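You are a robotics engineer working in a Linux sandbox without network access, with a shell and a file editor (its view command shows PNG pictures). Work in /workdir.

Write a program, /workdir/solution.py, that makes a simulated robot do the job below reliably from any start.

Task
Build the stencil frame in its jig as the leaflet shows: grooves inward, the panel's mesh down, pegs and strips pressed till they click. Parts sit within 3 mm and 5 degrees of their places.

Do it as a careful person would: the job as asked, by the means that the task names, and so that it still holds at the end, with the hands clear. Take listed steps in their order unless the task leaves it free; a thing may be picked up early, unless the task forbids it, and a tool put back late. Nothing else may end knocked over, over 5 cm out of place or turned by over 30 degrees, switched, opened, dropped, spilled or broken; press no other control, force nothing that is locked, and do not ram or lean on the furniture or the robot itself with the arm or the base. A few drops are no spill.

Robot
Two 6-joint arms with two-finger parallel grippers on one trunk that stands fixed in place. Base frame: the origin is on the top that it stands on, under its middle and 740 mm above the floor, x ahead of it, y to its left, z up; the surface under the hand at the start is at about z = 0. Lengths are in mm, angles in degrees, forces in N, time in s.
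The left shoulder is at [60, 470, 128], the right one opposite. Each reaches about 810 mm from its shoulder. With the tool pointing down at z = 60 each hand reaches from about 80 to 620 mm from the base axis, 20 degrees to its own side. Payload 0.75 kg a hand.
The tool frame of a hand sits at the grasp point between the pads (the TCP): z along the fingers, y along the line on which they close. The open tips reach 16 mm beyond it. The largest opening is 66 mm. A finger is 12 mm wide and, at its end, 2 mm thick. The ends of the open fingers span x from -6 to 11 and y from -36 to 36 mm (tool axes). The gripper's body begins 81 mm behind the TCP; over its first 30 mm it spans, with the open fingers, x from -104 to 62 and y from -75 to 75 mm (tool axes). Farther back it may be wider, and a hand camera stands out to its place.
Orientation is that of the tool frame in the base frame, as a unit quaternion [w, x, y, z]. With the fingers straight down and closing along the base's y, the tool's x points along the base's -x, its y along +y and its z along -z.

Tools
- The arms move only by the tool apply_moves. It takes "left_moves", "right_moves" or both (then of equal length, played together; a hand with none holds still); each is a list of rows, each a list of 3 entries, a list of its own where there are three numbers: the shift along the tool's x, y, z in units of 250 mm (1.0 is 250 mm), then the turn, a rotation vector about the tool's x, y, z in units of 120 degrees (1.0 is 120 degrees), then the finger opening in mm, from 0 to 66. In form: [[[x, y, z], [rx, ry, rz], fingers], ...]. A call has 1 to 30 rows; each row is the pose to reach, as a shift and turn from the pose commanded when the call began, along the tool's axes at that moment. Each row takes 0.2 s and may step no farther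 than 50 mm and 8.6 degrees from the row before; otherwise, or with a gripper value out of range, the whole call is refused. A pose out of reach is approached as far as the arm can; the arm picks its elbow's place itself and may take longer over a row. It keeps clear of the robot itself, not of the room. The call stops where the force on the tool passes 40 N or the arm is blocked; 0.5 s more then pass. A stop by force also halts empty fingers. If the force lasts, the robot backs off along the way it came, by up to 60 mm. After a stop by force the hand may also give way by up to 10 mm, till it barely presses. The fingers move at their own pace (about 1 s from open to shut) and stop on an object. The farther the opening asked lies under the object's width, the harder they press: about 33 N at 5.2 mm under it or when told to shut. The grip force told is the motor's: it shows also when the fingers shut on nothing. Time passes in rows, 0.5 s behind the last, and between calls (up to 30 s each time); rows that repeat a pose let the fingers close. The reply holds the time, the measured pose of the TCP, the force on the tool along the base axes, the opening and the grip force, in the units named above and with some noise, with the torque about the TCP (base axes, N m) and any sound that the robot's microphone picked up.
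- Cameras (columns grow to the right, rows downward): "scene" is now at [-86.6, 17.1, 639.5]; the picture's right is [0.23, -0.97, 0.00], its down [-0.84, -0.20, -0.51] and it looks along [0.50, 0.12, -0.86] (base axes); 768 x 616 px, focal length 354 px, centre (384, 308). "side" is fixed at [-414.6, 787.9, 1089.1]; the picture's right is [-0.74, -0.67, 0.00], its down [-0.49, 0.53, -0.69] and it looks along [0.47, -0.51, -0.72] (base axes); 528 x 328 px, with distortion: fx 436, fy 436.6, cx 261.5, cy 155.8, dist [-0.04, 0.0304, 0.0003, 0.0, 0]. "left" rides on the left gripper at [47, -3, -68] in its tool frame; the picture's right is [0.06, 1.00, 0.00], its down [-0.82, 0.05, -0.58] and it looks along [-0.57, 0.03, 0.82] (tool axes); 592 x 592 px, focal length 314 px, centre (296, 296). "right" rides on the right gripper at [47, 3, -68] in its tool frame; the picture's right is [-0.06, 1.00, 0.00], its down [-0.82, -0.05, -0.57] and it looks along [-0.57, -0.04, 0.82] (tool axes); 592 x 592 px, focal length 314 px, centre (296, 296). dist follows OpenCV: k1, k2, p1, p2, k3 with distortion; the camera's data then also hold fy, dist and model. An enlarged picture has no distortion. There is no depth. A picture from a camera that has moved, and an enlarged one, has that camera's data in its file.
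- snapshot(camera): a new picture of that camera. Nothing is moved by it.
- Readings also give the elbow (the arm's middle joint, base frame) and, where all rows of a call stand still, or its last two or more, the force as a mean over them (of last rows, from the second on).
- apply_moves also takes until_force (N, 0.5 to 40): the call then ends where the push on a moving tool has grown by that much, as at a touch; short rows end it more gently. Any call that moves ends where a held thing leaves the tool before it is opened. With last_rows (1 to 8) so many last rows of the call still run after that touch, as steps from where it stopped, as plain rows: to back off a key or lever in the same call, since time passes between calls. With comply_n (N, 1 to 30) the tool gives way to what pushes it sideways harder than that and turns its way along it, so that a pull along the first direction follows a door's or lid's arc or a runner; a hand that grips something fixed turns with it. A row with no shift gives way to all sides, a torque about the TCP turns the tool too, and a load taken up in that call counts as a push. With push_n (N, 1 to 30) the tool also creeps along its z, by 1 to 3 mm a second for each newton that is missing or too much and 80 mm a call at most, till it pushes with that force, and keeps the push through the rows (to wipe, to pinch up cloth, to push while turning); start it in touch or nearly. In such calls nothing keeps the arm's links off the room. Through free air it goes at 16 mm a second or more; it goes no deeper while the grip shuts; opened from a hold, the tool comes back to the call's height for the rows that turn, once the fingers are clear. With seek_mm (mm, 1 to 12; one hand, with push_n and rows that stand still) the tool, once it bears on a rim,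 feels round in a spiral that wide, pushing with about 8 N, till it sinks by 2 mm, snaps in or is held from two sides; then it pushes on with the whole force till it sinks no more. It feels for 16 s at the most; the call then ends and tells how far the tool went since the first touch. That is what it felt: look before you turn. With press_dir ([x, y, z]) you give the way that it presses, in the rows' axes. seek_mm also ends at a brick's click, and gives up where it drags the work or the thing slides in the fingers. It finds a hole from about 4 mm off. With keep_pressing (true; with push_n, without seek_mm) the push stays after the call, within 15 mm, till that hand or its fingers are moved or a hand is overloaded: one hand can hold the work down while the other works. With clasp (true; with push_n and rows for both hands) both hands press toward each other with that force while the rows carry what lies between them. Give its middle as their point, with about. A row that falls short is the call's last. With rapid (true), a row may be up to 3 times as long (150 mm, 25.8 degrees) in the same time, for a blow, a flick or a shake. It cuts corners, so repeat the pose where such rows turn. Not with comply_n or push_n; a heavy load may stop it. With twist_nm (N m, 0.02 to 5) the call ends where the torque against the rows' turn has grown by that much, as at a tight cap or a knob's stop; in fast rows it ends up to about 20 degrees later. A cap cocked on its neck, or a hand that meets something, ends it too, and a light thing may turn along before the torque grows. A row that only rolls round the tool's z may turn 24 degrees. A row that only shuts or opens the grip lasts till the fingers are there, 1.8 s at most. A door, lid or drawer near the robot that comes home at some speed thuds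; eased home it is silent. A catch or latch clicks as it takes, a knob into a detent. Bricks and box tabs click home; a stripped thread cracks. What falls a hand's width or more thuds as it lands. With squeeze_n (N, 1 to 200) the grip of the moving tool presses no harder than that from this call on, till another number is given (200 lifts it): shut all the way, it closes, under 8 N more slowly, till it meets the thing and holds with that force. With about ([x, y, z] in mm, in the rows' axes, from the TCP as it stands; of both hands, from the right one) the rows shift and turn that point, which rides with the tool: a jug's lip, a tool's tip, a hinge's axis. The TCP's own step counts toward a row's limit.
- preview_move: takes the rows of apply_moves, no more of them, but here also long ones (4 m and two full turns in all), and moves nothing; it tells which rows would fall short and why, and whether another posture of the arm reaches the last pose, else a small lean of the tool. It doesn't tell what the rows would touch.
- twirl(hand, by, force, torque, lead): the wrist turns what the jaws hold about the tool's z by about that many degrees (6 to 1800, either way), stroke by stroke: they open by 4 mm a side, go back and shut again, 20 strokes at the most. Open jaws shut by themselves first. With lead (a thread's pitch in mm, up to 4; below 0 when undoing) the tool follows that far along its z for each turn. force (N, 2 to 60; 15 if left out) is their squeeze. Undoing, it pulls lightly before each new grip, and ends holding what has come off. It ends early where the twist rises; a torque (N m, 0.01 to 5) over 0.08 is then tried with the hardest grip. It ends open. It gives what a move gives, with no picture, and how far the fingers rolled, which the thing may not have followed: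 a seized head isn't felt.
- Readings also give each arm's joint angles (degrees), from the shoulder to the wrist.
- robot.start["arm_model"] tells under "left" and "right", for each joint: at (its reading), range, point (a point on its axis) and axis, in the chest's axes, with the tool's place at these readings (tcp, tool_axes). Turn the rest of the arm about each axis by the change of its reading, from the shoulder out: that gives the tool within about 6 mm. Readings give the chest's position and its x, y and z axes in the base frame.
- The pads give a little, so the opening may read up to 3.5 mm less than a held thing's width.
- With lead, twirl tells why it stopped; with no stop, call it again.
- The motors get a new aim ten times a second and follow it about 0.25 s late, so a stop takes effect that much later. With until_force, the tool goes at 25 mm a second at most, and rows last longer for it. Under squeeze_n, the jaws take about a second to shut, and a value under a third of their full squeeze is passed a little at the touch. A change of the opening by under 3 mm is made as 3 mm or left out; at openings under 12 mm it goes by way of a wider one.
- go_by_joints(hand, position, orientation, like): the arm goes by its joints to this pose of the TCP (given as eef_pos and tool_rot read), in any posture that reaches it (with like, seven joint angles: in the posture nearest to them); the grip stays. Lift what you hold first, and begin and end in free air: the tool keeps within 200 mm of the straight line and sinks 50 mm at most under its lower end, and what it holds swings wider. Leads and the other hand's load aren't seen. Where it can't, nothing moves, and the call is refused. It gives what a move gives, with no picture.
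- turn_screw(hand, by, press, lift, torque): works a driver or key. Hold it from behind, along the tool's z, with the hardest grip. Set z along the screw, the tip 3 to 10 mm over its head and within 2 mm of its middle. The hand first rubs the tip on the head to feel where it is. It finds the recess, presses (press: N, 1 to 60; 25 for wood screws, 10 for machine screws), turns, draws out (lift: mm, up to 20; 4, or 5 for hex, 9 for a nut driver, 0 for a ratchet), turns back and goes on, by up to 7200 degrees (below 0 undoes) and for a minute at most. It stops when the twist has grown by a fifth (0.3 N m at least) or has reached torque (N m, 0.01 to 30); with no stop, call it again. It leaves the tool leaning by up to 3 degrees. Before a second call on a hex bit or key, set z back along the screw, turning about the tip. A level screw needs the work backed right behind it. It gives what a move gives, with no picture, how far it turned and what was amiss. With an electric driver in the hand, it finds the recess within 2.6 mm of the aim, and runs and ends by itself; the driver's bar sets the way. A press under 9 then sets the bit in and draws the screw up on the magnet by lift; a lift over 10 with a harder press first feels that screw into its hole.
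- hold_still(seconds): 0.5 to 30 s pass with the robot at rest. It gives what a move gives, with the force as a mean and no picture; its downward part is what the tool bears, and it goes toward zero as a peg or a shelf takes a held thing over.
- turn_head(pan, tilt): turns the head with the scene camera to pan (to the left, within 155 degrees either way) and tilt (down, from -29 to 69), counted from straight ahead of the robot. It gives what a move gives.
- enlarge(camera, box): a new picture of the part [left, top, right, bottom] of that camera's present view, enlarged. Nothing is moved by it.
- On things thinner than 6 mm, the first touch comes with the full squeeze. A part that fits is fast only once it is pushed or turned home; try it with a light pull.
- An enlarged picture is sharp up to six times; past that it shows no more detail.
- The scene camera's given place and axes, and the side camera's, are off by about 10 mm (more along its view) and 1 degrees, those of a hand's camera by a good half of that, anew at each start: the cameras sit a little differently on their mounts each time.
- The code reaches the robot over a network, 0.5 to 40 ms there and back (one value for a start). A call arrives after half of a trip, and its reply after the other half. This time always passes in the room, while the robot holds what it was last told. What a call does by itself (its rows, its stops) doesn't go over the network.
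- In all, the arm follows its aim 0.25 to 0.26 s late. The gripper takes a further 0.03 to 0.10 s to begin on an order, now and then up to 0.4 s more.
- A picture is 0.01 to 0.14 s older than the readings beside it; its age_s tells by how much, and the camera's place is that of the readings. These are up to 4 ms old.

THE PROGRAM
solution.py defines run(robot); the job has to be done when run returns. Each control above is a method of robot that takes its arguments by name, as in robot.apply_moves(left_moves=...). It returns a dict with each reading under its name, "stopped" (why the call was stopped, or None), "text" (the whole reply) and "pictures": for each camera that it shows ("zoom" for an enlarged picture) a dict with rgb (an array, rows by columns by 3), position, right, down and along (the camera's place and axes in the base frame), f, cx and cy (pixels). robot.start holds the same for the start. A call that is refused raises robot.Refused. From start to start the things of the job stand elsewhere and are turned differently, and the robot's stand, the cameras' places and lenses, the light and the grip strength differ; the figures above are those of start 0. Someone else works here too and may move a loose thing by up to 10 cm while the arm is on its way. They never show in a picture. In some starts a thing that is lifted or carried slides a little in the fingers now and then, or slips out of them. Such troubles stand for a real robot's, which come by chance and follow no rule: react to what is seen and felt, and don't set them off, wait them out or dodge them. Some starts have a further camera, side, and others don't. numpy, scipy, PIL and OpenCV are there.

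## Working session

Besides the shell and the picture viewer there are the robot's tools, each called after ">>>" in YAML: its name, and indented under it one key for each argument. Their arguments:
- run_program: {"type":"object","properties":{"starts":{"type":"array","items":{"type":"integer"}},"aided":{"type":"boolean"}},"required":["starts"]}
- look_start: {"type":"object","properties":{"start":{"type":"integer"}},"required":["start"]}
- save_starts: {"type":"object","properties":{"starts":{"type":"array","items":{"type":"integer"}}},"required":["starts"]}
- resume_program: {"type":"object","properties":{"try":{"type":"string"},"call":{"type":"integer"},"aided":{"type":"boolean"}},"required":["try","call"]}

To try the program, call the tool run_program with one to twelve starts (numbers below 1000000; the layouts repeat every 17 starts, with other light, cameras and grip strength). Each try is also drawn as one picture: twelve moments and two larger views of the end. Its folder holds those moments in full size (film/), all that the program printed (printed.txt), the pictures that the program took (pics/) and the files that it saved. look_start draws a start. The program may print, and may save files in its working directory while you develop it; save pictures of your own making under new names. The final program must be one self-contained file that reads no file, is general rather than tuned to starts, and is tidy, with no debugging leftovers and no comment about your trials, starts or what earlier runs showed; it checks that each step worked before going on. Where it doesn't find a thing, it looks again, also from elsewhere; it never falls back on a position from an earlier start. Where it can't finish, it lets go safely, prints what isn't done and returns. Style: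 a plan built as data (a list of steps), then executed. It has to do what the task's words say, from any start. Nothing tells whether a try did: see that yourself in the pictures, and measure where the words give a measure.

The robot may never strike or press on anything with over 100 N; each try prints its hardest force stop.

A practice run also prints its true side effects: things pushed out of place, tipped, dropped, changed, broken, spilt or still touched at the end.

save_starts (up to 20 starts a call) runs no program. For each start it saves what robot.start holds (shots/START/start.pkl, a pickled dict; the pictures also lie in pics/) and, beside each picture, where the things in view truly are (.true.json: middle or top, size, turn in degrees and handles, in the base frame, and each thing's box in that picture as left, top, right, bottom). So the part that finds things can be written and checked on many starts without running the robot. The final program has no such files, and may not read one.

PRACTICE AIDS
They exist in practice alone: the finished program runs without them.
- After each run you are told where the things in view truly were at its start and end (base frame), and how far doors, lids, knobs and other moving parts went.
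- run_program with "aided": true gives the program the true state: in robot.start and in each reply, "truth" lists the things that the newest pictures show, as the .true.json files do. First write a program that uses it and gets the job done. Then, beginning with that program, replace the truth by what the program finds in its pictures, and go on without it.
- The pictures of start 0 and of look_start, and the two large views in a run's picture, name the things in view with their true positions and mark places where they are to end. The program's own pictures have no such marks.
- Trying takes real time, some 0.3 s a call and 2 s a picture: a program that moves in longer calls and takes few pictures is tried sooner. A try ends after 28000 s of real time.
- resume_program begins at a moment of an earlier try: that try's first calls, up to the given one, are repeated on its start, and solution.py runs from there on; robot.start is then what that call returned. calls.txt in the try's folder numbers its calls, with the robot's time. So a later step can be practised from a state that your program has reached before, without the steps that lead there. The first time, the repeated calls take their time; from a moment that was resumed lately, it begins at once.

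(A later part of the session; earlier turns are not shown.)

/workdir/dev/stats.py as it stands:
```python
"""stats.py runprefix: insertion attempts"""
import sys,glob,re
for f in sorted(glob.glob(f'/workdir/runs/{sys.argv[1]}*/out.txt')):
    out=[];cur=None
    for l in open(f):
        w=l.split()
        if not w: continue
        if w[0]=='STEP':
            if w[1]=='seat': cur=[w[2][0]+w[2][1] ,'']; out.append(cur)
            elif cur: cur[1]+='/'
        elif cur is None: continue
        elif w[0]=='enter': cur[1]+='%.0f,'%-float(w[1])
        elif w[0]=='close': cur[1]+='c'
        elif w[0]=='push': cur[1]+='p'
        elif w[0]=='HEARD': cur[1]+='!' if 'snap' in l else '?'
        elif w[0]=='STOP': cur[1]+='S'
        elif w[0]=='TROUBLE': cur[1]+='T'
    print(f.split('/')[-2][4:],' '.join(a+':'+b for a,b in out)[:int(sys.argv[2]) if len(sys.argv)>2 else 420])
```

>>> run_program:
  starts: [120,122,119,132,140,141,142,143]
  aided: true

```text
start 120: the program ran to its end; ended at 1332 s after 797 calls; force stops 0; side effects: none; picture: runs/029_start120/film.png
truly, at the start (base frame, mm): long frame bar middle [239.0, 458.0, 19.0], turned -85.0 degrees; short frame bar middle [448.0, -215.0, 19.0], turned -90.0 degrees; long frame bar middle [299.0, 380.0, 19.0], turned -90.0 degrees; short frame bar middle [581.0, -223.0, 15.0], turned 22.0 degrees; stencil panel middle [518.0, 430.0, 19.0], turned 80.0 degrees; corner peg middle [269.0, -129.0, 18.0], turned -43.0 degrees; corner peg middle [192.0, -283.0, 9.0], turned 162.0 degrees; corner peg middle [363.0, -300.0, 18.0], turned -23.0 degrees; corner peg middle [166.0, -363.0, 9.0], turned -22.0 degrees; locking strip middle [134.0, -151.0, 9.0], turned -11.0 degrees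; locking strip middle [295.0, -275.0, 21.0], turned -90.0 degrees; locking strip middle [365.0, -125.0, 18.0], turned -86.0 degrees; locking strip middle [305.0, -390.0, 8.0], turned 124.0 degrees; locking strip middle [392.0, -370.0, 15.0], turned 46.0 degrees; locking strip middle [168.0, -251.0, 9.0], turned -89.0 degrees; frame jig middle [370.0, 80.0, 21.0], turned -90.0 degrees
truly, at the end (base frame, mm): long frame bar middle [453.0, 81.0, 33.0], turned 90.0 degrees; short frame bar middle [370.0, -33.0, 33.0], turned 0.0 degrees; long frame bar middle [286.0, 80.0, 33.0], turned -90.0 degrees; short frame bar middle [370.0, 194.0, 33.0], turned -180.0 degrees; stencil panel middle [371.0, 81.0, 33.0], turned 90.0 degrees; corner peg middle [286.0, -33.0, 40.0], turned -140.0 degrees; corner peg middle [286.0, 193.0, 40.0], turned -170.0 degrees; corner peg middle [453.0, 194.0, 41.0], turned 98.0 degrees; corner peg middle [453.0, -32.0, 40.0], turned 27.0 degrees; locking strip middle [291.0, 35.0, 44.0], turned 90.0 degrees; locking strip middle [369.0, -28.0, 44.0], turned -180.0 degrees; locking strip middle [448.0, 36.0, 44.0], turned 90.0 degrees; locking strip middle [370.0, 189.0, 44.0], turned -180.0 degrees; locking strip middle [448.0, 126.0, 44.0], turned -90.0 degrees; locking strip middle [291.0, 125.0, 44.0], turned 90.0 degrees
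seat short bar 1: a short bar is no longer where it was
The frame is built.

start 122: the program ran to its end; ended at 1352 s after 812 calls; force stops 0; side effects: none; picture: runs/029_start122/film.png
truly, at the start (base frame, mm): long frame bar middle [136.0, 291.0, 16.0], turned -160.0 degrees; short frame bar middle [448.0, -265.0, 19.0], turned -90.0 degrees; long frame bar middle [299.0, 330.0, 19.0], turned -90.0 degrees; short frame bar middle [510.0, -265.0, 19.0], turned -90.0 degrees; stencil panel middle [476.0, 333.0, 19.0], turned -3.0 degrees; corner peg middle [201.0, -110.0, 12.0], turned -167.0 degrees; corner peg middle [469.0, -398.0, 18.0], turned 150.0 degrees; corner peg middle [271.0, -450.0, 9.0], turned -92.0 degrees; corner peg middle [236.0, -427.0, 15.0], turned -13.0 degrees; locking strip middle [295.0, -205.0, 21.0], turned -90.0 degrees; locking strip middle [340.0, -442.0, 8.0], turned 133.0 degrees; locking strip middle [158.0, -235.0, 9.0], turned 25.0 degrees; locking strip middle [342.0, -325.0, 21.0], turned -90.0 degrees; locking strip middle [576.0, -248.0, 9.0], turned 91.0 degrees; locking strip middle [158.0, -358.0, 9.0], turned 9.0 degrees; frame parts board middle [370.0, 30.0, 12.0], turned -90.0 degrees
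truly, at the end (base frame, mm): long frame bar middle [452.0, 31.0, 33.0], turned 90.0 degrees; short frame bar middle [369.0, 143.0, 33.0], turned -179.0 degrees; long frame bar middle [287.0, 29.0, 33.0], turned -90.0 degrees; short frame bar middle [370.0, -83.0, 33.0], turned 0.0 degrees; stencil panel middle [370.0, 30.0, 33.0], turned 90.0 degrees; corner peg middle [453.0, -82.0, 40.0], turned 55.0 degrees; corner peg middle [452.0, 144.0, 40.0], turned 105.0 degrees; corner peg middle [286.0, 142.0, 40.0], turned -100.0 degrees; corner peg middle [287.0, -84.0, 41.0], turned 6.0 degrees; locking strip middle [292.0, -16.0, 44.0], turned 91.0 degrees; locking strip middle [369.0, 138.0, 44.0], turned -180.0 degrees; locking strip middle [292.0, 74.0, 44.0], turned 90.0 degrees; locking strip middle [370.0, -78.0, 44.0], turned 0.0 degrees; locking strip middle [447.0, -14.0, 44.0], turned 91.0 degrees; locking strip middle [447.0, 76.0, 44.0], turned -90.0 degrees
seat peg 2: a peg is no longer where it was
seat peg 3: a bar seems to have been pushed out of its place
The frame is built.

start 119: the program ran to its end; ended at 1285 s after 743 calls; force stops 0; side effects: none; picture: runs/029_start119/film.png
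truly, at the start (base frame, mm): long frame bar middle [233.0, 467.0, 19.0], turned 97.0 degrees; short frame bar middle [448.0, -215.0, 19.0], turned -90.0 degrees; long frame bar middle [299.0, 380.0, 19.0], turned -90.0 degrees; short frame bar middle [510.0, -215.0, 19.0], turned -90.0 degrees; stencil panel middle [501.0, 436.0, 19.0], turned -39.0 degrees; corner peg middle [153.0, -102.0, 9.0], turned 139.0 degrees; corner peg middle [142.0, -178.0, 9.0], turned -147.0 degrees; corner peg middle [243.0, -349.0, 18.0], turned 122.0 degrees; corner peg middle [295.0, -289.0, 25.0], turned -106.0 degrees; locking strip middle [295.0, -155.0, 21.0], turned -90.0 degrees; locking strip middle [348.0, -357.0, 18.0], turned 144.0 degrees; locking strip middle [342.0, -155.0, 21.0], turned -90.0 degrees; locking strip middle [593.0, -218.0, 9.0], turned -170.0 degrees; locking strip middle [166.0, -326.0, 9.0], turned 2.0 degrees; locking strip middle [389.0, -275.0, 21.0], turned -90.0 degrees; frame jig middle [370.0, 80.0, 21.0], turned -90.0 degrees
truly, at the end (base frame, mm): long frame bar middle [453.0, 79.0, 33.0], turned 90.0 degrees; short frame bar middle [370.0, 193.0, 33.0], turned 180.0 degrees; long frame bar middle [287.0, 80.0, 33.0], turned -90.0 degrees; short frame bar middle [370.0, -34.0, 33.0], turned 0.0 degrees; stencil panel middle [370.0, 80.0, 33.0], turned 90.0 degrees; corner peg middle [453.0, 192.0, 40.0], turned 89.0 degrees; corner peg middle [287.0, -33.0, 40.0], turned -120.0 degrees; corner peg middle [287.0, 193.0, 40.0], turned 167.0 degrees; corner peg middle [453.0, -34.0, 40.0], turned -32.0 degrees; locking strip middle [292.0, 35.0, 44.0], turned -90.0 degrees; locking strip middle [370.0, -29.0, 44.0], turned 0.0 degrees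; locking strip middle [448.0, 34.0, 44.0], turned 90.0 degrees; locking strip middle [448.0, 124.0, 44.0], turned -90.0 degrees; locking strip middle [370.0, 188.0, 44.0], turned 0.0 degrees; locking strip middle [292.0, 125.0, 44.0], turned 90.0 degrees
seat peg 3: the peg has slipped in the fingers
seat panel 1: the panel has slipped in the fingers
The frame is built.

start 132: the program ran to its end; ended at 1204 s after 712 calls; force stops 0; side effects: none; picture: runs/029_start132/film.png
truly, at the start (base frame, mm): long frame bar middle [235.0, 480.0, 19.0], turned -90.0 degrees; short frame bar middle [448.0, -115.0, 19.0], turned -90.0 degrees; long frame bar middle [299.0, 480.0, 19.0], turned -90.0 degrees; short frame bar middle [510.0, -115.0, 19.0], turned -90.0 degrees; stencil panel middle [539.0, 493.0, 19.0], turned 168.0 degrees; corner peg middle [150.0, -11.0, 9.0], turned 45.0 degrees; corner peg middle [188.0, -97.0, 9.0], turned -176.0 degrees; corner peg middle [394.0, -282.0, 8.0], turned -125.0 degrees; corner peg middle [570.0, -133.0, 15.0], turned -20.0 degrees; locking strip middle [295.0, -55.0, 21.0], turned -90.0 degrees; locking strip middle [138.0, -156.0, 9.0], turned 44.0 degrees; locking strip middle [194.0, -174.0, 8.0], turned 96.0 degrees; locking strip middle [157.0, -250.0, 9.0], turned -177.0 degrees; locking strip middle [321.0, -286.0, 8.0], turned 151.0 degrees; locking strip middle [389.0, -175.0, 21.0], turned -90.0 degrees; frame jig middle [370.0, 180.0, 21.0], turned -90.0 degrees
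truly, at the end (base frame, mm): long frame bar middle [287.0, 179.0, 33.0], turned -90.0 degrees; short frame bar middle [370.0, 66.0, 33.0], turned 0.0 degrees; long frame bar middle [453.0, 180.0, 33.0], turned 90.0 degrees; short frame bar middle [370.0, 293.0, 33.0], turned -180.0 degrees; stencil panel middle [371.0, 179.0, 33.0], turned 90.0 degrees; corner peg middle [288.0, 66.0, 41.0], turned 93.0 degrees; corner peg middle [453.0, 293.0, 40.0], turned 103.0 degrees; corner peg middle [287.0, 292.0, 40.0], turned 9.0 degrees; corner peg middle [454.0, 67.0, 40.0], turned 79.0 degrees; locking strip middle [449.0, 135.0, 44.0], turned -90.0 degrees; locking strip middle [292.0, 224.0, 44.0], turned 90.0 degrees; locking strip middle [448.0, 225.0, 44.0], turned -89.0 degrees; locking strip middle [292.0, 134.0, 44.0], turned 90.0 degrees; locking strip middle [370.0, 288.0, 44.0], turned 0.0 degrees; locking strip middle [370.0, 71.0, 44.0], turned 0.0 degrees
The frame is built.

start 140: the program ran to its end; ended at 1210 s after 716 calls; force stops 0; side effects: none; picture: runs/029_start140/film.png
truly, at the start (base frame, mm): long frame bar middle [230.0, 356.0, 19.0], turned -91.0 degrees; short frame bar middle [448.0, -265.0, 19.0], turned -90.0 degrees; long frame bar middle [299.0, 330.0, 19.0], turned -90.0 degrees; short frame bar middle [585.0, -229.0, 15.0], turned 12.0 degrees; stencil panel middle [495.0, 328.0, 19.0], turned 178.0 degrees; corner peg middle [159.0, -152.0, 9.0], turned -86.0 degrees; corner peg middle [236.0, -427.0, 9.0], turned -11.0 degrees; corner peg middle [195.0, -228.0, 15.0], turned 71.0 degrees; corner peg middle [164.0, -325.0, 15.0], turned -129.0 degrees; locking strip middle [295.0, -205.0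, 21.0], turned -90.0 degrees; locking strip middle [313.0, -385.0, 17.0], turned -95.0 degrees; locking strip middle [523.0, -355.0, 18.0], turned -28.0 degrees; locking strip middle [182.0, -398.0, 9.0], turned 124.0 degrees; locking strip middle [389.0, -205.0, 21.0], turned -90.0 degrees; locking strip middle [313.0, -297.0, 21.0], turned -56.0 degrees; frame jig middle [370.0, 30.0, 21.0], turned -90.0 degrees
truly, at the end (base frame, mm): long frame bar middle [451.0, 29.0, 33.0], turned 90.0 degrees; short frame bar middle [369.0, -84.0, 33.0], turned 0.0 degrees; long frame bar middle [286.0, 29.0, 33.0], turned -90.0 degrees; short frame bar middle [369.0, 143.0, 33.0], turned -180.0 degrees; stencil panel middle [368.0, 30.0, 33.0], turned -90.0 degrees; corner peg middle [451.0, -84.0, 40.0], turned -88.0 degrees; corner peg middle [286.0, -84.0, 40.0], turned -74.0 degrees; corner peg middle [452.0, 142.0, 40.0], turned -26.0 degrees; corner peg middle [286.0, 142.0, 40.0], turned 130.0 degrees; locking strip middle [369.0, -79.0, 44.0], turned 0.0 degrees; locking strip middle [447.0, 74.0, 44.0], turned -90.0 degrees; locking strip middle [291.0, -16.0, 44.0], turned 90.0 degrees; locking strip middle [369.0, 138.0, 44.0], turned 0.0 degrees; locking strip middle [291.0, 74.0, 44.0], turned -90.0 degrees; locking strip middle [446.0, -16.0, 44.0], turned 90.0 degrees
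The frame is built.

start 141: the program ran to its end; ended at 1253 s after 769 calls; force stops 0; side effects: none; picture: runs/029_start141/film.png
truly, at the start (base frame, mm): long frame bar middle [213.0, 467.0, 19.0], turned -88.0 degrees; short frame bar middle [448.0, -115.0, 19.0], turned -90.0 degrees; long frame bar middle [299.0, 480.0, 19.0], turned -90.0 degrees; short frame bar middle [561.0, -187.0, 10.0], turned -90.0 degrees; stencil panel middle [492.0, 511.0, 19.0], turned 161.0 degrees; corner peg middle [164.0, 14.0, 9.0], turned 167.0 degrees; corner peg middle [382.0, -235.0, 18.0], turned -40.0 degrees; corner peg middle [395.0, -115.0, 18.0], turned 83.0 degrees; corner peg middle [160.0, -237.0, 8.0], turned 64.0 degrees; locking strip middle [295.0, -55.0, 21.0], turned -90.0 degrees; locking strip middle [168.0, -102.0, 9.0], turned -31.0 degrees; locking strip middle [342.0, -55.0, 21.0], turned -90.0 degrees; locking strip middle [342.0, -175.0, 21.0], turned -90.0 degrees; locking strip middle [389.0, -55.0, 21.0], turned -90.0 degrees; locking strip middle [281.0, -249.0, 18.0], turned -133.0 degrees; frame jig middle [370.0, 180.0, 21.0], turned -90.0 degrees
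truly, at the end (base frame, mm): long frame bar middle [452.0, 180.0, 33.0], turned 90.0 degrees; short frame bar middle [369.0, 67.0, 33.0], turned 0.0 degrees; long frame bar middle [286.0, 180.0, 33.0], turned -90.0 degrees; short frame bar middle [368.0, 293.0, 33.0], turned -180.0 degrees; stencil panel middle [369.0, 179.0, 33.0], turned 90.0 degrees; corner peg middle [286.0, 67.0, 40.0], turned 86.0 degrees; corner peg middle [452.0, 293.0, 40.0], turned -121.0 degrees; corner peg middle [286.0, 293.0, 40.0], turned 78.0 degrees; corner peg middle [452.0, 67.0, 40.0], turned -67.0 degrees; locking strip middle [447.0, 225.0, 44.0], turned -90.0 degrees; locking strip middle [447.0, 135.0, 44.0], turned 90.0 degrees; locking strip middle [368.0, 288.0, 44.0], turned 0.0 degrees; locking strip middle [291.0, 135.0, 44.0], turned 90.0 degrees; locking strip middle [291.0, 225.0, 44.0], turned -90.0 degrees; locking strip middle [369.0, 72.0, 44.0], turned 0.0 degrees
seat peg 1: a peg is no longer where it was
The frame is built.

start 142: the program ran to its end; ended at 1366 s after 852 calls; force stops 0; side effects: none; picture: runs/029_start142/film.png
truly, at the start (base frame, mm): long frame bar middle [102.0, 177.0, 10.0], turned -99.0 degrees; short frame bar middle [448.0, -415.0, 19.0], turned -90.0 degrees; long frame bar middle [299.0, 245.0, 19.0], turned 102.0 degrees; short frame bar middle [581.0, -426.0, 15.0], turned 140.0 degrees; stencil panel middle [503.0, 212.0, 19.0], turned -90.0 degrees; corner peg middle [144.0, -265.0, 8.0], turned -25.0 degrees; corner peg middle [210.0, -424.0, 18.0], turned 169.0 degrees; corner peg middle [326.0, -306.0, 18.0], turned -51.0 degrees; corner peg middle [193.0, -494.0, 15.0], turned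 -67.0 degrees; locking strip middle [138.0, -350.0, 9.0], turned -33.0 degrees; locking strip middle [200.0, -588.0, 9.0], turned -1.0 degrees; locking strip middle [275.0, -495.0, 17.0], turned -78.0 degrees; locking strip middle [275.0, -377.0, 17.0], turned -97.0 degrees; locking strip middle [389.0, -355.0, 21.0], turned -90.0 degrees; locking strip middle [327.0, -529.0, 17.0], turned 93.0 degrees; frame jig middle [370.0, -120.0, 21.0], turned -90.0 degrees
truly, at the end (base frame, mm): long frame bar middle [286.0, -121.0, 33.0], turned -90.0 degrees; short frame bar middle [370.0, -234.0, 33.0], turned 0.0 degrees; long frame bar middle [452.0, -121.0, 33.0], turned 90.0 degrees; short frame bar middle [369.0, -8.0, 33.0], turned 180.0 degrees; stencil panel middle [370.0, -121.0, 33.0], turned -90.0 degrees; corner peg middle [452.0, -8.0, 41.0], turned -82.0 degrees; corner peg middle [452.0, -234.0, 40.0], turned -110.0 degrees; corner peg middle [286.0, -8.0, 41.0], turned 85.0 degrees; corner peg middle [286.0, -234.0, 40.0], turned -137.0 degrees; locking strip middle [369.0, -13.0, 44.0], turned 0.0 degrees; locking strip middle [291.0, -166.0, 44.0], turned -90.0 degrees; locking strip middle [370.0, -229.0, 44.0], turned 180.0 degrees; locking strip middle [447.0, -76.0, 44.0], turned 90.0 degrees; locking strip middle [447.0, -166.0, 44.0], turned -90.0 degrees; locking strip middle [291.0, -76.0, 44.0], turned 90.0 degrees
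seat peg 3: a peg cannot be brought to its place
seat peg 4: a peg cannot be brought to its place
seat strip 6: something is in the way of the fingers
seat strip 6: something is in the way of the fingers
seat strip 6: something is in the way of the fingers
seat strip 6: something is in the way of the fingers
The frame is built.

start 143: the program ran to its end; ended at 1292 s after 794 calls; force stops 1, the hardest at 40 N; side effects: none; picture: runs/029_start143/film.png
truly, at the start (base frame, mm): long frame bar middle [199.0, 389.0, 18.0], turned -98.0 degrees; short frame bar middle [448.0, -215.0, 19.0], turned -90.0 degrees; long frame bar middle [299.0, 380.0, 19.0], turned -90.0 degrees; short frame bar middle [583.0, -227.0, 15.0], turned 137.0 degrees; stencil panel middle [457.0, 473.0, 19.0], turned -165.0 degrees; corner peg middle [138.0, -144.0, 9.0], turned -116.0 degrees; corner peg middle [406.0, -364.0, 12.0], turned -89.0 degrees; corner peg middle [261.0, -351.0, 18.0], turned -144.0 degrees; corner peg middle [274.0, -293.0, 18.0], turned -40.0 degrees; locking strip middle [295.0, -155.0, 21.0], turned -90.0 degrees; locking strip middle [325.0, -381.0, 14.0], turned 64.0 degrees; locking strip middle [170.0, -260.0, 8.0], turned -142.0 degrees; locking strip middle [342.0, -275.0, 21.0], turned -90.0 degrees; locking strip middle [389.0, -155.0, 21.0], turned -90.0 degrees; locking strip middle [184.0, -386.0, 9.0], turned -37.0 degrees; frame jig middle [370.0, 80.0, 21.0], turned -90.0 degrees
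truly, at the end (base frame, mm): long frame bar middle [453.0, 79.0, 33.0], turned 90.0 degrees; short frame bar middle [371.0, -34.0, 33.0], turned 0.0 degrees; long frame bar middle [287.0, 80.0, 33.0], turned -90.0 degrees; short frame bar middle [370.0, 193.0, 33.0], turned 180.0 degrees; stencil panel middle [370.0, 80.0, 33.0], turned 90.0 degrees; corner peg middle [453.0, 192.0, 40.0], turned 90.0 degrees; corner peg middle [287.0, -33.0, 41.0], turned 105.0 degrees; corner peg middle [454.0, -34.0, 40.0], turned -82.0 degrees; corner peg middle [286.0, 193.0, 40.0], turned 85.0 degrees; locking strip middle [448.0, 124.0, 44.0], turned 90.0 degrees; locking strip middle [292.0, 125.0, 44.0], turned -90.0 degrees; locking strip middle [370.0, 188.0, 44.0], turned -1.0 degrees; locking strip middle [371.0, -29.0, 44.0], turned 180.0 degrees; locking strip middle [292.0, 35.0, 44.0], turned -90.0 degrees; locking strip middle [449.0, 34.0, 44.0], turned -90.0 degrees
seat long bar 1: the long bar has slipped in the fingers
seat long bar 2: the fingers missed a long bar
seat peg 4: the fingers missed a peg
The frame is built.
```

```bash
cd /workdir && python3 dev/stats.py 029 | tail -40; python3 dev/shorts.py 029 | tail -20; grep -h "END" runs/029_start*/out.txt
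```

```text
start119 lo:c6, lo:c3, sh:c7, sh:cc6, pe:cc3,pp/pp!p pe:cc4,p/ppp!p pe:cST pe:cc4,p/pp!p pe:c5,p/p!p pa:cST pa:c5, st:c1,ppp!p?! st:c4,!p st:c7,/pp!p st:c6,/p!p st:cc2,p/!p st:cc0,5,/p!p/
start120 lo:c4, lo:c5, sh:T sh:c6, sh:cc5, pe:cc1,4,pp/p!p pe:cc4,pp/p!p pe:cc5,pp/ppp!p pe:cc4,pp/pp!p pa:c5,3,6, st:c0,4,!p st:c4,p/p!p st:c1,pp/pp!p st:c5,p/p!p st:cc-0,3,p/pp!p st:cc6,/pp!p/
start122 lo:c5, lo:c6, sh:c2,2,1,3, sh:cc4, pe:cc5,pp/ppp!p pe:T pe:cc4,pp/pp!p pe:ccT sh:c4, pe:c5,pp/pp!p pe:cc3,pp/pp!p pa:c4, st:c5,/pp!p st:c5,p/!p st:c3,p/pp!p st:c6,/pp!p st:cc0,0,0,0,5,/p!p st:cc5,p/p!p/
start132 lo:c6, lo:c4, sh:c5, sh:cc5, pe:cc5,p/p!p pe:cc4,p/p!p pe:cc5,pp/pp!p pe:cc4,pp/pp!p pa:c7, st:c4,p/p!p st:c3,p/p!p st:c6,/p!p st:c3,p/p!p st:c4,/pp!p st:cc5,/pp!p/
start140 lo:c5, lo:c5, lo:c5, sh:c8, sh:cc5, pe:c4,pp/ppp!p pe:cc4,pp/p!p pe:cc4,pp/pp!p pe:cc3,p/pp!p pa:c6, st:c1,pppp6,/pp!p st:c3,!p st:c5,p/p!p st:c4,p/pp!p st:c4,p/pp!p st:cc0,5,/pp!p/
start141 lo:c5, lo:c4, sh:cc5, sh:cc3, pe:T pe:cc5,pp/pp!p pe:cc2,4,p/p!p pe:cc4,p/p!p pe:cc5,pp/pp!p pa:c4, st:c6,/pp!p st:c1,pppp1,p/p!p st:c1,pppp2,p/p!p st:c6,/p!p st:c6,/p!p st:c4,p/p!p/
start142 lo:c6, lo:c7, lo:c6, sh:c5, sh:c5, pe:cc-0,4,pp/ppp!p pe:cc5,p/p!p pe:ccT pe:cc5,pp/ppp!p pe:cT pe:cc4,pp/pp!p pa:c1,-0,5, st:c3,p/p!p st:c6,/p!p st:c3,/p!p st:c5,/p!p st:c5,/p!p st:T st:T st:T st:T st:c6,/pp!p/
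start143 lo:cST lo:c4, lo:cT lo:c4, sh:c3, sh:cc6, pe:ccc4,pp/p!p pe:cc5,pp/pp!p pe:c5,p/p!p pe:ScT pe:cc6,p/p!p pa:c6, st:c4,p/p!p st:c5,/!p st:cc2,p/!p st:c6,/p!p st:cc6,/!p st:c3,p/!p/
20 first 0.9411764705882353 17
out hover [(-9, 0, np.float64(nan)), (-0.5, 4, np.float64(0.75)), (-0.25, 7, np.float64(0.86)), (0, 6, np.float64(0.83)), (0.25, 2, np.float64(1.0)), (0.5, 1, np.float64(1.0))]
out end [(-9, 1, np.float64(0.0)), (-1, 2, np.float64(1.0)), (-0.5, 5, np.float64(0.8)), (0, 8, np.float64(0.88)), (0.5, 3, np.float64(1.0)), (1, 1, np.float64(1.0))]
y hover [(-9, 0, np.float64(nan)), (-0.5, 5, np.float64(1.0)), (-0.25, 5, np.float64(1.0)), (0, 4, np.float64(1.0)), (0.25, 5, np.float64(0.4)), (0.5, 1, np.float64(1.0))]
y end [(-9, 5, np.float64(1.0)), (-1, 3, np.float64(1.0)), (-0.5, 2, np.float64(1.0)), (0, 4, np.float64(1.0)), (0.5, 5, np.float64(0.4)), (1, 1, np.float64(1.0))]
start122 1 [-0.39 -1.83  0.43  0.67  0.08]
start122 2 [0.06 0.07 0.48 0.76 0.17]
start122 3 [-0.12 -0.24  0.45  0.5  -0.02]
END calls 743 clock 1284.5 wall 1596.21 cpu 67.62 MB 413
END calls 797 clock 1331.8 wall 1606.05 cpu 82.46 MB 488
END calls 812 clock 1351.7 wall 1615.97 cpu 88.89 MB 524
END calls 712 clock 1203.4 wall 1420.5 cpu 69.83 MB 382
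END calls 716 clock 1209.8 wall 1505.39 cpu 66.59 MB 377
END calls 769 clock 1253.2 wall 1592.0 cpu 77.87 MB 489
END calls 852 clock 1365.2 wall 1629.45 cpu 91.88 MB 493
END calls 794 clock 1291.4 wall 1561.91 cpu 80.4 MB 505/workdir/dev/shorts.py:20: RuntimeWarning: Mean of empty slice.
  print(name,[(a,int(((R[:,c]>=a)&(R[:,c]<b)).sum()),round(R[(R[:,c]>=a)&(R[:,c]<b),1].mean(),2)) for a,b in zip(edges,edges[1:])])
numpy/_core/_methods.py:144: RuntimeWarning: invalid value encountered in scalar divide
  ret = ret.dtype.type(ret / rcount)
```

```bash
cd /workdir && cat src/o_skill.py
```

```text
# ---------------------------------------------------------------- picking, passing, seating and pressing

ENTRY = {'long bar': 9, 'short bar': 10, 'peg': 18, 'panel': 15, 'strip': 9}     # height over its place at which a part goes in
SLACK = {'long bar': (0.7, 0.7, 1.5, 0.8, 0.8, 0.35), 'short bar': (0.5, 0.5, 1.5, 0.7, 0.7, 0.4),
         'peg': (0.6, 0.6, 1.8, 2.5, 2.5, 8), 'panel': (0.6, 0.6, 1.8, 0.9, 0.9, 0.35), 'strip': (0.5, 0.5, 1.6, 1.5, 1.5, 0.8)}
REACHING = (1.0, 1.0, 1.0, 2.5, 2.5, 2.5)
LAYING = (0.33, 0.33, 1.0, 0.6, 0.6, 0.16)
AROUND = [(0, 0), (0, 0), (0, 0), (0.6, 0.6), (-0.6, -0.6), (0.6, -0.6), (-0.6, 0.6), (0, 0)]
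NUDGES = {**dict.fromkeys(KIT, AROUND),     # where a part is tried, along and across its place; a short bar clear of the shoulders
          'short bar': [(along, -2.2) for along in (0, 0, 0.7, -0.7, 1.3, -1.3, 0.3, -0.3)]}
WELL_LAID = {'long bar': (1.2, 2.5), 'short bar': (1.9, 2.5), 'panel': (3.5, 3.5)}      # how far aside and how high a corner may end
AHEAD = (0, 0.7)        # a peg is left so far beyond its place: pressing draws it toward the robot
FORCES = (5, 9, 13, 17, 21, 25, 29, 33)


def reach_for(hand, goal, kind):
    """Brings the open fingers round a part, along their length."""
    if hand.slide(goal @ back(18), 15):
        hand.settle(goal @ back(18), PINCH, np.multiply(REACHING, (1.3, 1.3, 3, 1, 1, 1)), 3)
    left = hand.settle(goal, PINCH, REACHING, 6) if hand.sure and hand.slide(goal, 7, 1) else math.inf
    say('    reach', left, gap(goal @ pose(at=PINCH), hand.tool @ pose(at=PINCH)))
    if left > (3 if kind in SMALL else 5):
        raise Trouble('something is in the way of the fingers')


def close_on(hand, part, hold):
    hand.set_fingers(0, 2)
    say('    close', hold.width, hand.opening, hand.reply[hand.name + '_grasp_force'])
    if not max(hold.width - 5, 1) < hand.opening < hold.width + 3:
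        hand.set_fingers(hold.opening)
        raise Trouble(f'the fingers missed a {part.kind}')
    hand.held, hand.width = part, hand.opening


def centred(hand, at, hold):
    """The grip on a part that was at a pose, once the pads have drawn it into line between them."""
    step = gap(ORIGIN, inverse(at @ hold.grip @ pose(at=PINCH)) @ hand.tool @ pose(at=PINCH)) * (1, 0, 1, 0, 1, 0)
    return hold.grip @ pose(at=PINCH) @ nudged(ORIGIN, step) @ pose(at=-PINCH)


def wring_out(hand, middle):
    """Draws a standing peg out of its seat, turning it to and fro: it may sit so tight that it would lift the board."""
    start, risen = hand.tool, 0

    def turned(angles, heights):
        return hand.arm.joints(np.array([pose(rot_z(a), middle + h * UP) @ pose(at=-middle) @ start for a, h in zip(angles, heights)]))

    def limit(angles):
        postures = turned(angles, 0 * angles + 8)
        fine = (joint_room(postures) > 1) & (np.abs(np.diff(np.vstack([hand.q, postures]), axis=0)).max(1) < 25)
        return np.r_[0, angles][np.cumprod(fine).sum()]

    ends = [0] + [limit(np.arange(5, 61, 5) * way) for way in (-1, 1)] * 6
    for first, last in zip(ends, ends[1:]):
        steps = np.linspace(0, 1, abs(last - first) // 7 + 2)[1:]
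        hand.follow(turned(first + steps * (last - first), risen + steps * 2))
        risen = min(risen + 2, hand.tool[2, 3] - start[2, 3] + 3)
        say('    wring', last, risen, hand.tool[2, 3] - start[2, 3], hand.reply[hand.name + '_ft_force'], hand.opening)
        if risen > 13:
            break
    hand.follow(turned(np.linspace(last, 0, 10), np.linspace(risen, risen + 3, 10)))


def pick_up(cell, part, onward):
    """Takes a loose part and lifts it. Gives the hand that holds it."""
    for _ in range(4):
        hold = plan_pick(cell, part, onward)
        hand = hold.hand
        cell.park(cell.other(hand))
        hand.asked = float(hold.opening)
        cell.travel(hand, hand.arm.joints(hold.at @ hold.grip @ back(STAND_BACK)), 3)
        before = [at for at, _ in attitudes(cell, part)]
        if not watch_lying(cell, hand, part):
            if cell.examine(hand, part):
                continue
            raise Trouble(f'a {part.kind} is no longer where it was')
        now = [at for at, _ in attitudes(cell, part)]
        if len(now) == len(before):
            at = now[np.argmin([norm(b - hold.at) for b in before])]
            costs, openings = standing(hand, np.array([at @ hold.grip]), np.array([hold.width]), cell.room(part), LEEWAY)
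            if np.isfinite(costs[0]) and norm(gap(at, hold.at) / (6, 6, 6, 10, 10, 10)) < 1:
                break
    else:
        raise Trouble(f'a {part.kind} cannot be made out')
    hand.asked = float(openings[0])
    reach_for(hand, shifted(at @ hold.grip, shortfall(cell.room(part), at @ hold.grip, hold.width, hand.asked) * UP), part.kind)
    grip, as_it_lay = centred(hand, at, hold), inverse(part.pose) @ hand.tool
    close_on(hand, part, hold)
    hand.grip = grip
    if part.kind == 'peg' and part.pose[2, 2] > 0.95 and cell.room(part).wider(7).clearance(carry(part.pose, [(0, 0, -15)])) < -3:
        wring_out(hand, part.pose[:3, 3])
    hand.slide(shifted(hand.tool, 30 * UP), 10, 2)
    watch_held(cell, hand, grips=[as_it_lay] if part.kind == 'strip' else [])
    return hand


def hand_over(cell, giver, hold):
    """Passes a part to the other hand, unless a close look shows that the two grips don't go together."""
    part, taker = giver.held, hold.hand
    cell.park(taker)
    cell.travel(giver, giver.arm.joints(hold.at @ giver.grip))
    taker.asked = float(hold.opening)
    cell.travel(taker, taker.arm.joints(giver.tool @ inverse(giver.grip) @ hold.grip @ back(STAND_BACK)), 3)
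    at = watch_held(cell, giver, taker)[taker] @ part.pose
    if not np.isfinite(passing(giver.grip, giver.width, hold.grip[None], [hold.width], 1.0)[0]):
        return
    try:
        reach_for(taker, at @ hold.grip, part.kind)
        grip = centred(taker, at, hold)
        close_on(taker, part, hold)
    except Trouble as trouble:
        print(f'passing a {part.kind}: {trouble}')
        cell.draw_back(taker, 2)
        watch_held(cell, giver, taker)
        return
    taker.grip, giver.held = grip, None
    giver.set_fingers(giver.width + TAKING_ROOM + 2, 1)
    cell.draw_back(giver, 2)
    watch_held(cell, taker, giver)


def set_down(cell, hand):
    """Lays the part in a hand on a bare spot of the table."""
    tool, opening = resting_place(cell, hand)
    say('  set down', hand.held.kind, (tool @ inverse(hand.grip))[:3, 3], (tool @ inverse(hand.grip))[2, :3])
    cell.park(cell.other(hand))
    cell.travel(hand, hand.arm.joints(shifted(tool, 35 * UP)))
    hand.slide(tool, 6, 1)
    let_go(cell, hand, opening)


def let_go(cell, hand, opening):
    hand.held.pose, hand.held = hand.tool @ inverse(hand.grip), None
    hand.set_fingers(opening, 1)
    cell.draw_back(hand, 3)


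def height_over(hand, place):
    """How far the part in a hand is above a place."""
    return (hand.tool @ inverse(hand.grip))[2, 3] - place[2, 3]


def foot_of(hand):
    """The middle of the held part's underside, in the tool's axes."""
    return carry(inverse(hand.grip), hand.held.shape.low * Z)


def enter(hand, place):
    """Lines a part up just over its place and lowers it gently. Gives how deep it went in; -inf if it was blocked."""
    kind, foot = hand.held.kind, foot_of(hand)
    q = hand.arm.joints(shifted(place, (ENTRY[kind] - 0.5) * UP) @ hand.grip)
    down = np.array([0, -1 / hand.arm.slopes(q, foot)[2, 1], 0, 0, 0, 0])      # the shoulder alone lowers it most exactly
    hover = hand.arm.tool(q - 3.5 * down)
    hand.slide(hover, 6)
    left = hand.settle(hover, foot, SLACK[kind]) if hand.sure else math.inf
    say('    hover', left, gap(hover @ pose(at=foot), hand.tool @ pose(at=foot)))
    if not np.isfinite(left):
        hand.sure = False
        return -math.inf
    hand.ease(down * (height_over(hand, place) - ENTRY[kind] + 5), 4)
    say('    enter', height_over(hand, place) - ENTRY[kind], gap(place, hand.tool @ inverse(hand.grip)), carry(hand.tool, foot)[:2] - place[:2, 3])
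    return ENTRY[kind] - height_over(hand, place)


def push_in(hand, place, height):
    """Pushes a peg or a strip in, down to a height over its place. Tells whether it went."""
    foot = foot_of(hand)
    lowest = place[2, 3] + hand.held.shape.low[2] + height + 1
    tool = shifted(place, min(height_over(hand, place), 8) * UP) @ hand.grip
    return carry(hand.tool, foot)[2] < lowest or hand.bear_down(tool, foot, FORCES[:4], lowest, 3) < lowest or hand.clicked


def pin(hand, hole, place, height):
    """Takes a peg from the upper bar's hole on into the lower one's, and draws both bars into line with it."""
    foot, over = foot_of(hand), shifted(hole, 11.5 * UP) @ hand.grip
    hand.slide(over, 3)
    dbg = hand.settle(over, foot, SLACK['peg'], 5)
    say('    lower', dbg, gap(over @ pose(at=foot), hand.tool @ pose(at=foot)))
    if height_over(hand, hole) > 14.2 or not push_in(hand, hole, height):
        return False
    say('    pinned', gap(place, hand.tool @ inverse(hand.grip))[:3])
    hand.settle(shifted(place, np.r_[AHEAD, height_over(hand, place)]) @ hand.grip, foot, SLACK['peg'], 4)
    say('    drawn', gap(place, hand.tool @ inverse(hand.grip))[:3])
    return True


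def seat(cell, hand, index, turned, opening):
    """Puts the part in a hand into a place and lets it go; keeps it if it has turned too far in the fingers for that."""
    part, kind, room = hand.held, hand.held.kind, cell.room()
    over = shifted(place_of(cell, kind, index) @ turned, (ENTRY[kind] + 7) * UP)
    cell.park(cell.other(hand))
    cell.travel(hand, hand.arm.joints(shifted(over, 18 * UP) @ hand.grip))
    hand.slide(over @ hand.grip, 10, 3)
    watchers, hand.clicked = stand_by(cell, hand, over[:3, 3] + (part.shape.low[2] - 1) * UP), False

    def aim():
        """Looks. Gives the place as the hand has to be sent to it: by the bars, by the long bars alone, and by the jig."""
        frame = watch_held(cell, *watchers, zoom=2 if kind in SMALL else 1)[hand]
        return frame @ [place_of(cell, kind, index), place_of(cell, kind, index, BARS[:1]), PLACES[kind][index]] @ turned

    def level_in(place):
        """Whether all of the part has gone in; one end may hang on the rim while the other turns in the fingers."""
        say('    level', off_place(part.shape, hand.tool @ inverse(hand.grip), place)[1] - LET_GO[kind])
        return off_place(part.shape, hand.tool @ inverse(hand.grip), place)[1] < LET_GO[kind] + 4.5

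    def lay(place, height):
        hand.slide(shifted(place, (height + 0.7) * UP) @ hand.grip, 4, 3)
        place = aim()[0]
        if not level_in(place):
            return False
        dbg = hand.settle(shifted(place, height * UP) @ hand.grip, foot_of(hand), np.multiply(LAYING, 2 if kind == 'panel' else 1), 14)
        say('    lay', dbg, gap(shifted(place, height * UP), hand.tool @ inverse(hand.grip)), height)
        return True

    for nudge in NUDGES[kind] @ PLACES[kind][index][:3, :2].T:
        place, lower, proper = aim()
        if cell.stray_bar(3.6):
            raise Trouble('a bar seems to have been pushed out of its place')
        lowest = shifted(place, LET_GO[kind] * UP) @ hand.grip
        if not np.isfinite(standing(hand, lowest[None], np.array([hand.width]), room, 2 * LEEWAY)[0][0]):
            say('    TURNED')
            return
        height = LET_GO[kind] + shortfall(room, lowest, hand.width, opening)
        depth = enter(hand, shifted(place, nudge))
        blocked = not hand.sure
        if kind == 'peg':
            went = depth > 2.5 and pin(hand, shifted(lower, nudge), proper, height)
        elif kind == 'strip':
            went = depth > 0.5 and push_in(hand, shifted(place, nudge), height) and (hand.clicked or level_in(aim()[0]))
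        else:
            went = depth > min(2.5, ENTRY[kind] - height - 1) and lay(place, height)
        if went:
            break
        hand.slide(shifted(hand.tool, -height_over(hand, over) * UP), 5, 3)
        if blocked:
            raise Trouble(f'something is in the way of a {kind}')
        hand.make_sure()
    else:
        cell.jammed = True
        raise Trouble(f'a {kind} will not go in')
    left_at = LET_GO[kind] if kind in SMALL and not hand.clicked else 0
    part.place, part.home = index, hand.clicked and kind in SMALL
    try:
        let_go(cell, hand, opening)
    finally:
        part.pose = shifted((PLACES[kind][index] if kind == 'peg' else place_of(cell, kind, index)) @ turned, left_at * UP)
    if kind not in SMALL:
        check_seated(cell, part, part.pose, watchers)


def check_seated(cell, part, place, watchers):
    """Counts a bar or the panel as loose again unless it lies flat and well enough for what follows."""
    watch_seated(cell, part, watchers)
    aside, height = off_place(part.shape, part.pose, place)
    say('    seated', aside, height, gap(place, part.pose))
    if aside > WELL_LAID[part.kind][0] + 0.3 * part.tries or height > WELL_LAID[part.kind][1]:
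        part.tries += 1
        cell.unseat(part)
    else:
        part.pose = nudged(place, gap(place, part.pose) * ON_THE_LEVEL)


def bring(cell, part):
    """Takes a part that is in a hand to a free place, from hand to hand if need be."""
    for _ in range(6):
        hand = next(h for h in cell.hands if h.held)
        room, turns = cell.room(), alike(part.kind)
        ways = seating(cell, part.kind, hand, turns @ hand.grip, np.full(len(turns), hand.width), room, LEEWAY)
        cost, index, k = min(((costs.min(), index, costs.argmin()) for index, (costs, _) in ways.items()), default=(np.inf, 0, 0))
        start = Hold(hand, hand.grip, hand.width, None, None)
        keeping = cost - (8 if part.kind == 'panel' else 2)     # a part that is passed on may slip, the panel above all
        _, holds = chain_of_holds(part.kind, [(0, keeping, start)], finishing(cell, part.kind, room), cell.hands, room)
        say('  plan', hand.name, cost, _, index, holds and [(h.hand.name, float(h.width), round(angle_between(h.grip[:3, 2], -UP))) for h in holds])
        if holds is None:
            break
        if len(holds) > 1:
            hand_over(cell, hand, holds[1])
        else:
            seat(cell, hand, index, turns[k], ways[index][1][k])
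            if not hand.held:
                return
    raise Trouble(f'a {part.kind} cannot be brought to its place')


def fit_part(cell, kind):
    """Fetches a part of a kind and seats it, or else clears away one that is in the way."""
    if not cell.loose(kind):
        seated = len(cell.seated(kind))
        cell.survey(cell.head_view())
        if not cell.loose(kind) and len(cell.seated(kind)) == seated:
            cell.look_around(kind)
        if not cell.loose(kind):
            return
    part = next_part(cell, kind)
    origin = part.pose[:3, 3]
    try:
        hand = pick_up(cell, part, part.kind == kind)
    except Trouble:
        cell.mishaps.append(origin)
        raise
    if part.kind == kind:
        bring(cell, part)
    else:
        set_down(cell, hand)


def pressing_pose(cell, point, noise):
    """The hand, and the pose of its tool, that can best press down on a point with shut fingers."""
    tools = np.array([pose(turn(rot_z(way) @ X * lean) @ rot_z(yaw) @ DOWN) for yaw in range(0, 360, 30)
                      for lean in range(0, 41, 10) for way in range(0, 360 if lean else 1, 30)])
    ends = carry(tools, [(x, y, 16) for x in (-1.45, 8.45) for y in (-2.1, 2.1)])
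    lowest = ends[..., 2] < ends[..., 2].min(1, keepdims=True) + 0.4
    tools = shifted(tools, point - (ends * lowest[..., None]).sum(1) / lowest.sum(1, keepdims=True))
    room, ways = cell.room(), []
    for hand in cell.hands:
        costs = standing(hand, shifted(tools, 9 * UP), np.zeros(len(tools)), room)[0] + 8 * (1 + tools[:, 2, 2])
        costs += np.nan_to_num(np.abs(hand.arm.joints(tools) - hand.q).max(1)) / 100 + cell.rng.uniform(0, noise)
        ways.append((costs.min(), hand, tools[costs.argmin()]))
    cost, hand, tool = min(ways, key=lambda way: way[0])
    if not np.isfinite(cost):
        raise Trouble('neither hand can press there')
    return hand, tool


def press_part(cell, kind):
    """Presses a peg or a strip down till it clicks."""
    part = next(p for p in cell.seated(kind) if not p.home)
    along = (0, 14, -14)[part.tries % 3] * (kind == 'strip')
    top = carry(part.pose, (along, 0, part.shape.high[2]))
    home = PLACES[kind][part.place][2, 3] + part.shape.high[2]
    hand, tool = pressing_pose(cell, top, 3 * part.tries)
    tip = carry(inverse(tool), top)
    cell.park(cell.other(hand))
    hand.asked, hand.clicked = 0.0, False
    cell.travel(hand, hand.arm.joints(shifted(tool, 25 * UP)))
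    hand.slide(shifted(tool, 4 * UP), 10)
    hand.settle(shifted(tool, 4 * UP), tip, (1, 1, 2, 4, 4, 8), 4)
    proud = hand.bear_down(tool, tip, FORCES, home - 4, 6) - home
    say('    pressed', hand.clicked, proud)
    part.tries += 3 if kind == 'strip' and proud > 7.5 else 1
    part.home = hand.clicked or part.tries > 2 and -1 < proud < (2 if kind == 'strip' else 1.3)
    if part.home:
        part.pose = shifted(part.pose, (home - top[2]) * UP)
    hand.slide(shifted(hand.tool, 25 * UP), 12)
    if not part.home:
        look_again(cell, hand, part)
        raise Trouble(f'a {kind} has not clicked')


def look_again(cell, hand, part):
    """Finds out what has become of a part that did not click. After three tries, or one on the rim, it is to come out again."""
    hand.set_fingers(WIDE, 4)
    cell.parts.remove(part)
    cell.mishaps.append(part.pose[:3, 3])
    watch_seated(cell, part, [hand])
    part.place = None
    cell.take_in(part)
    if part.tries > 2:
        part.place, part.tries = None, 0
```

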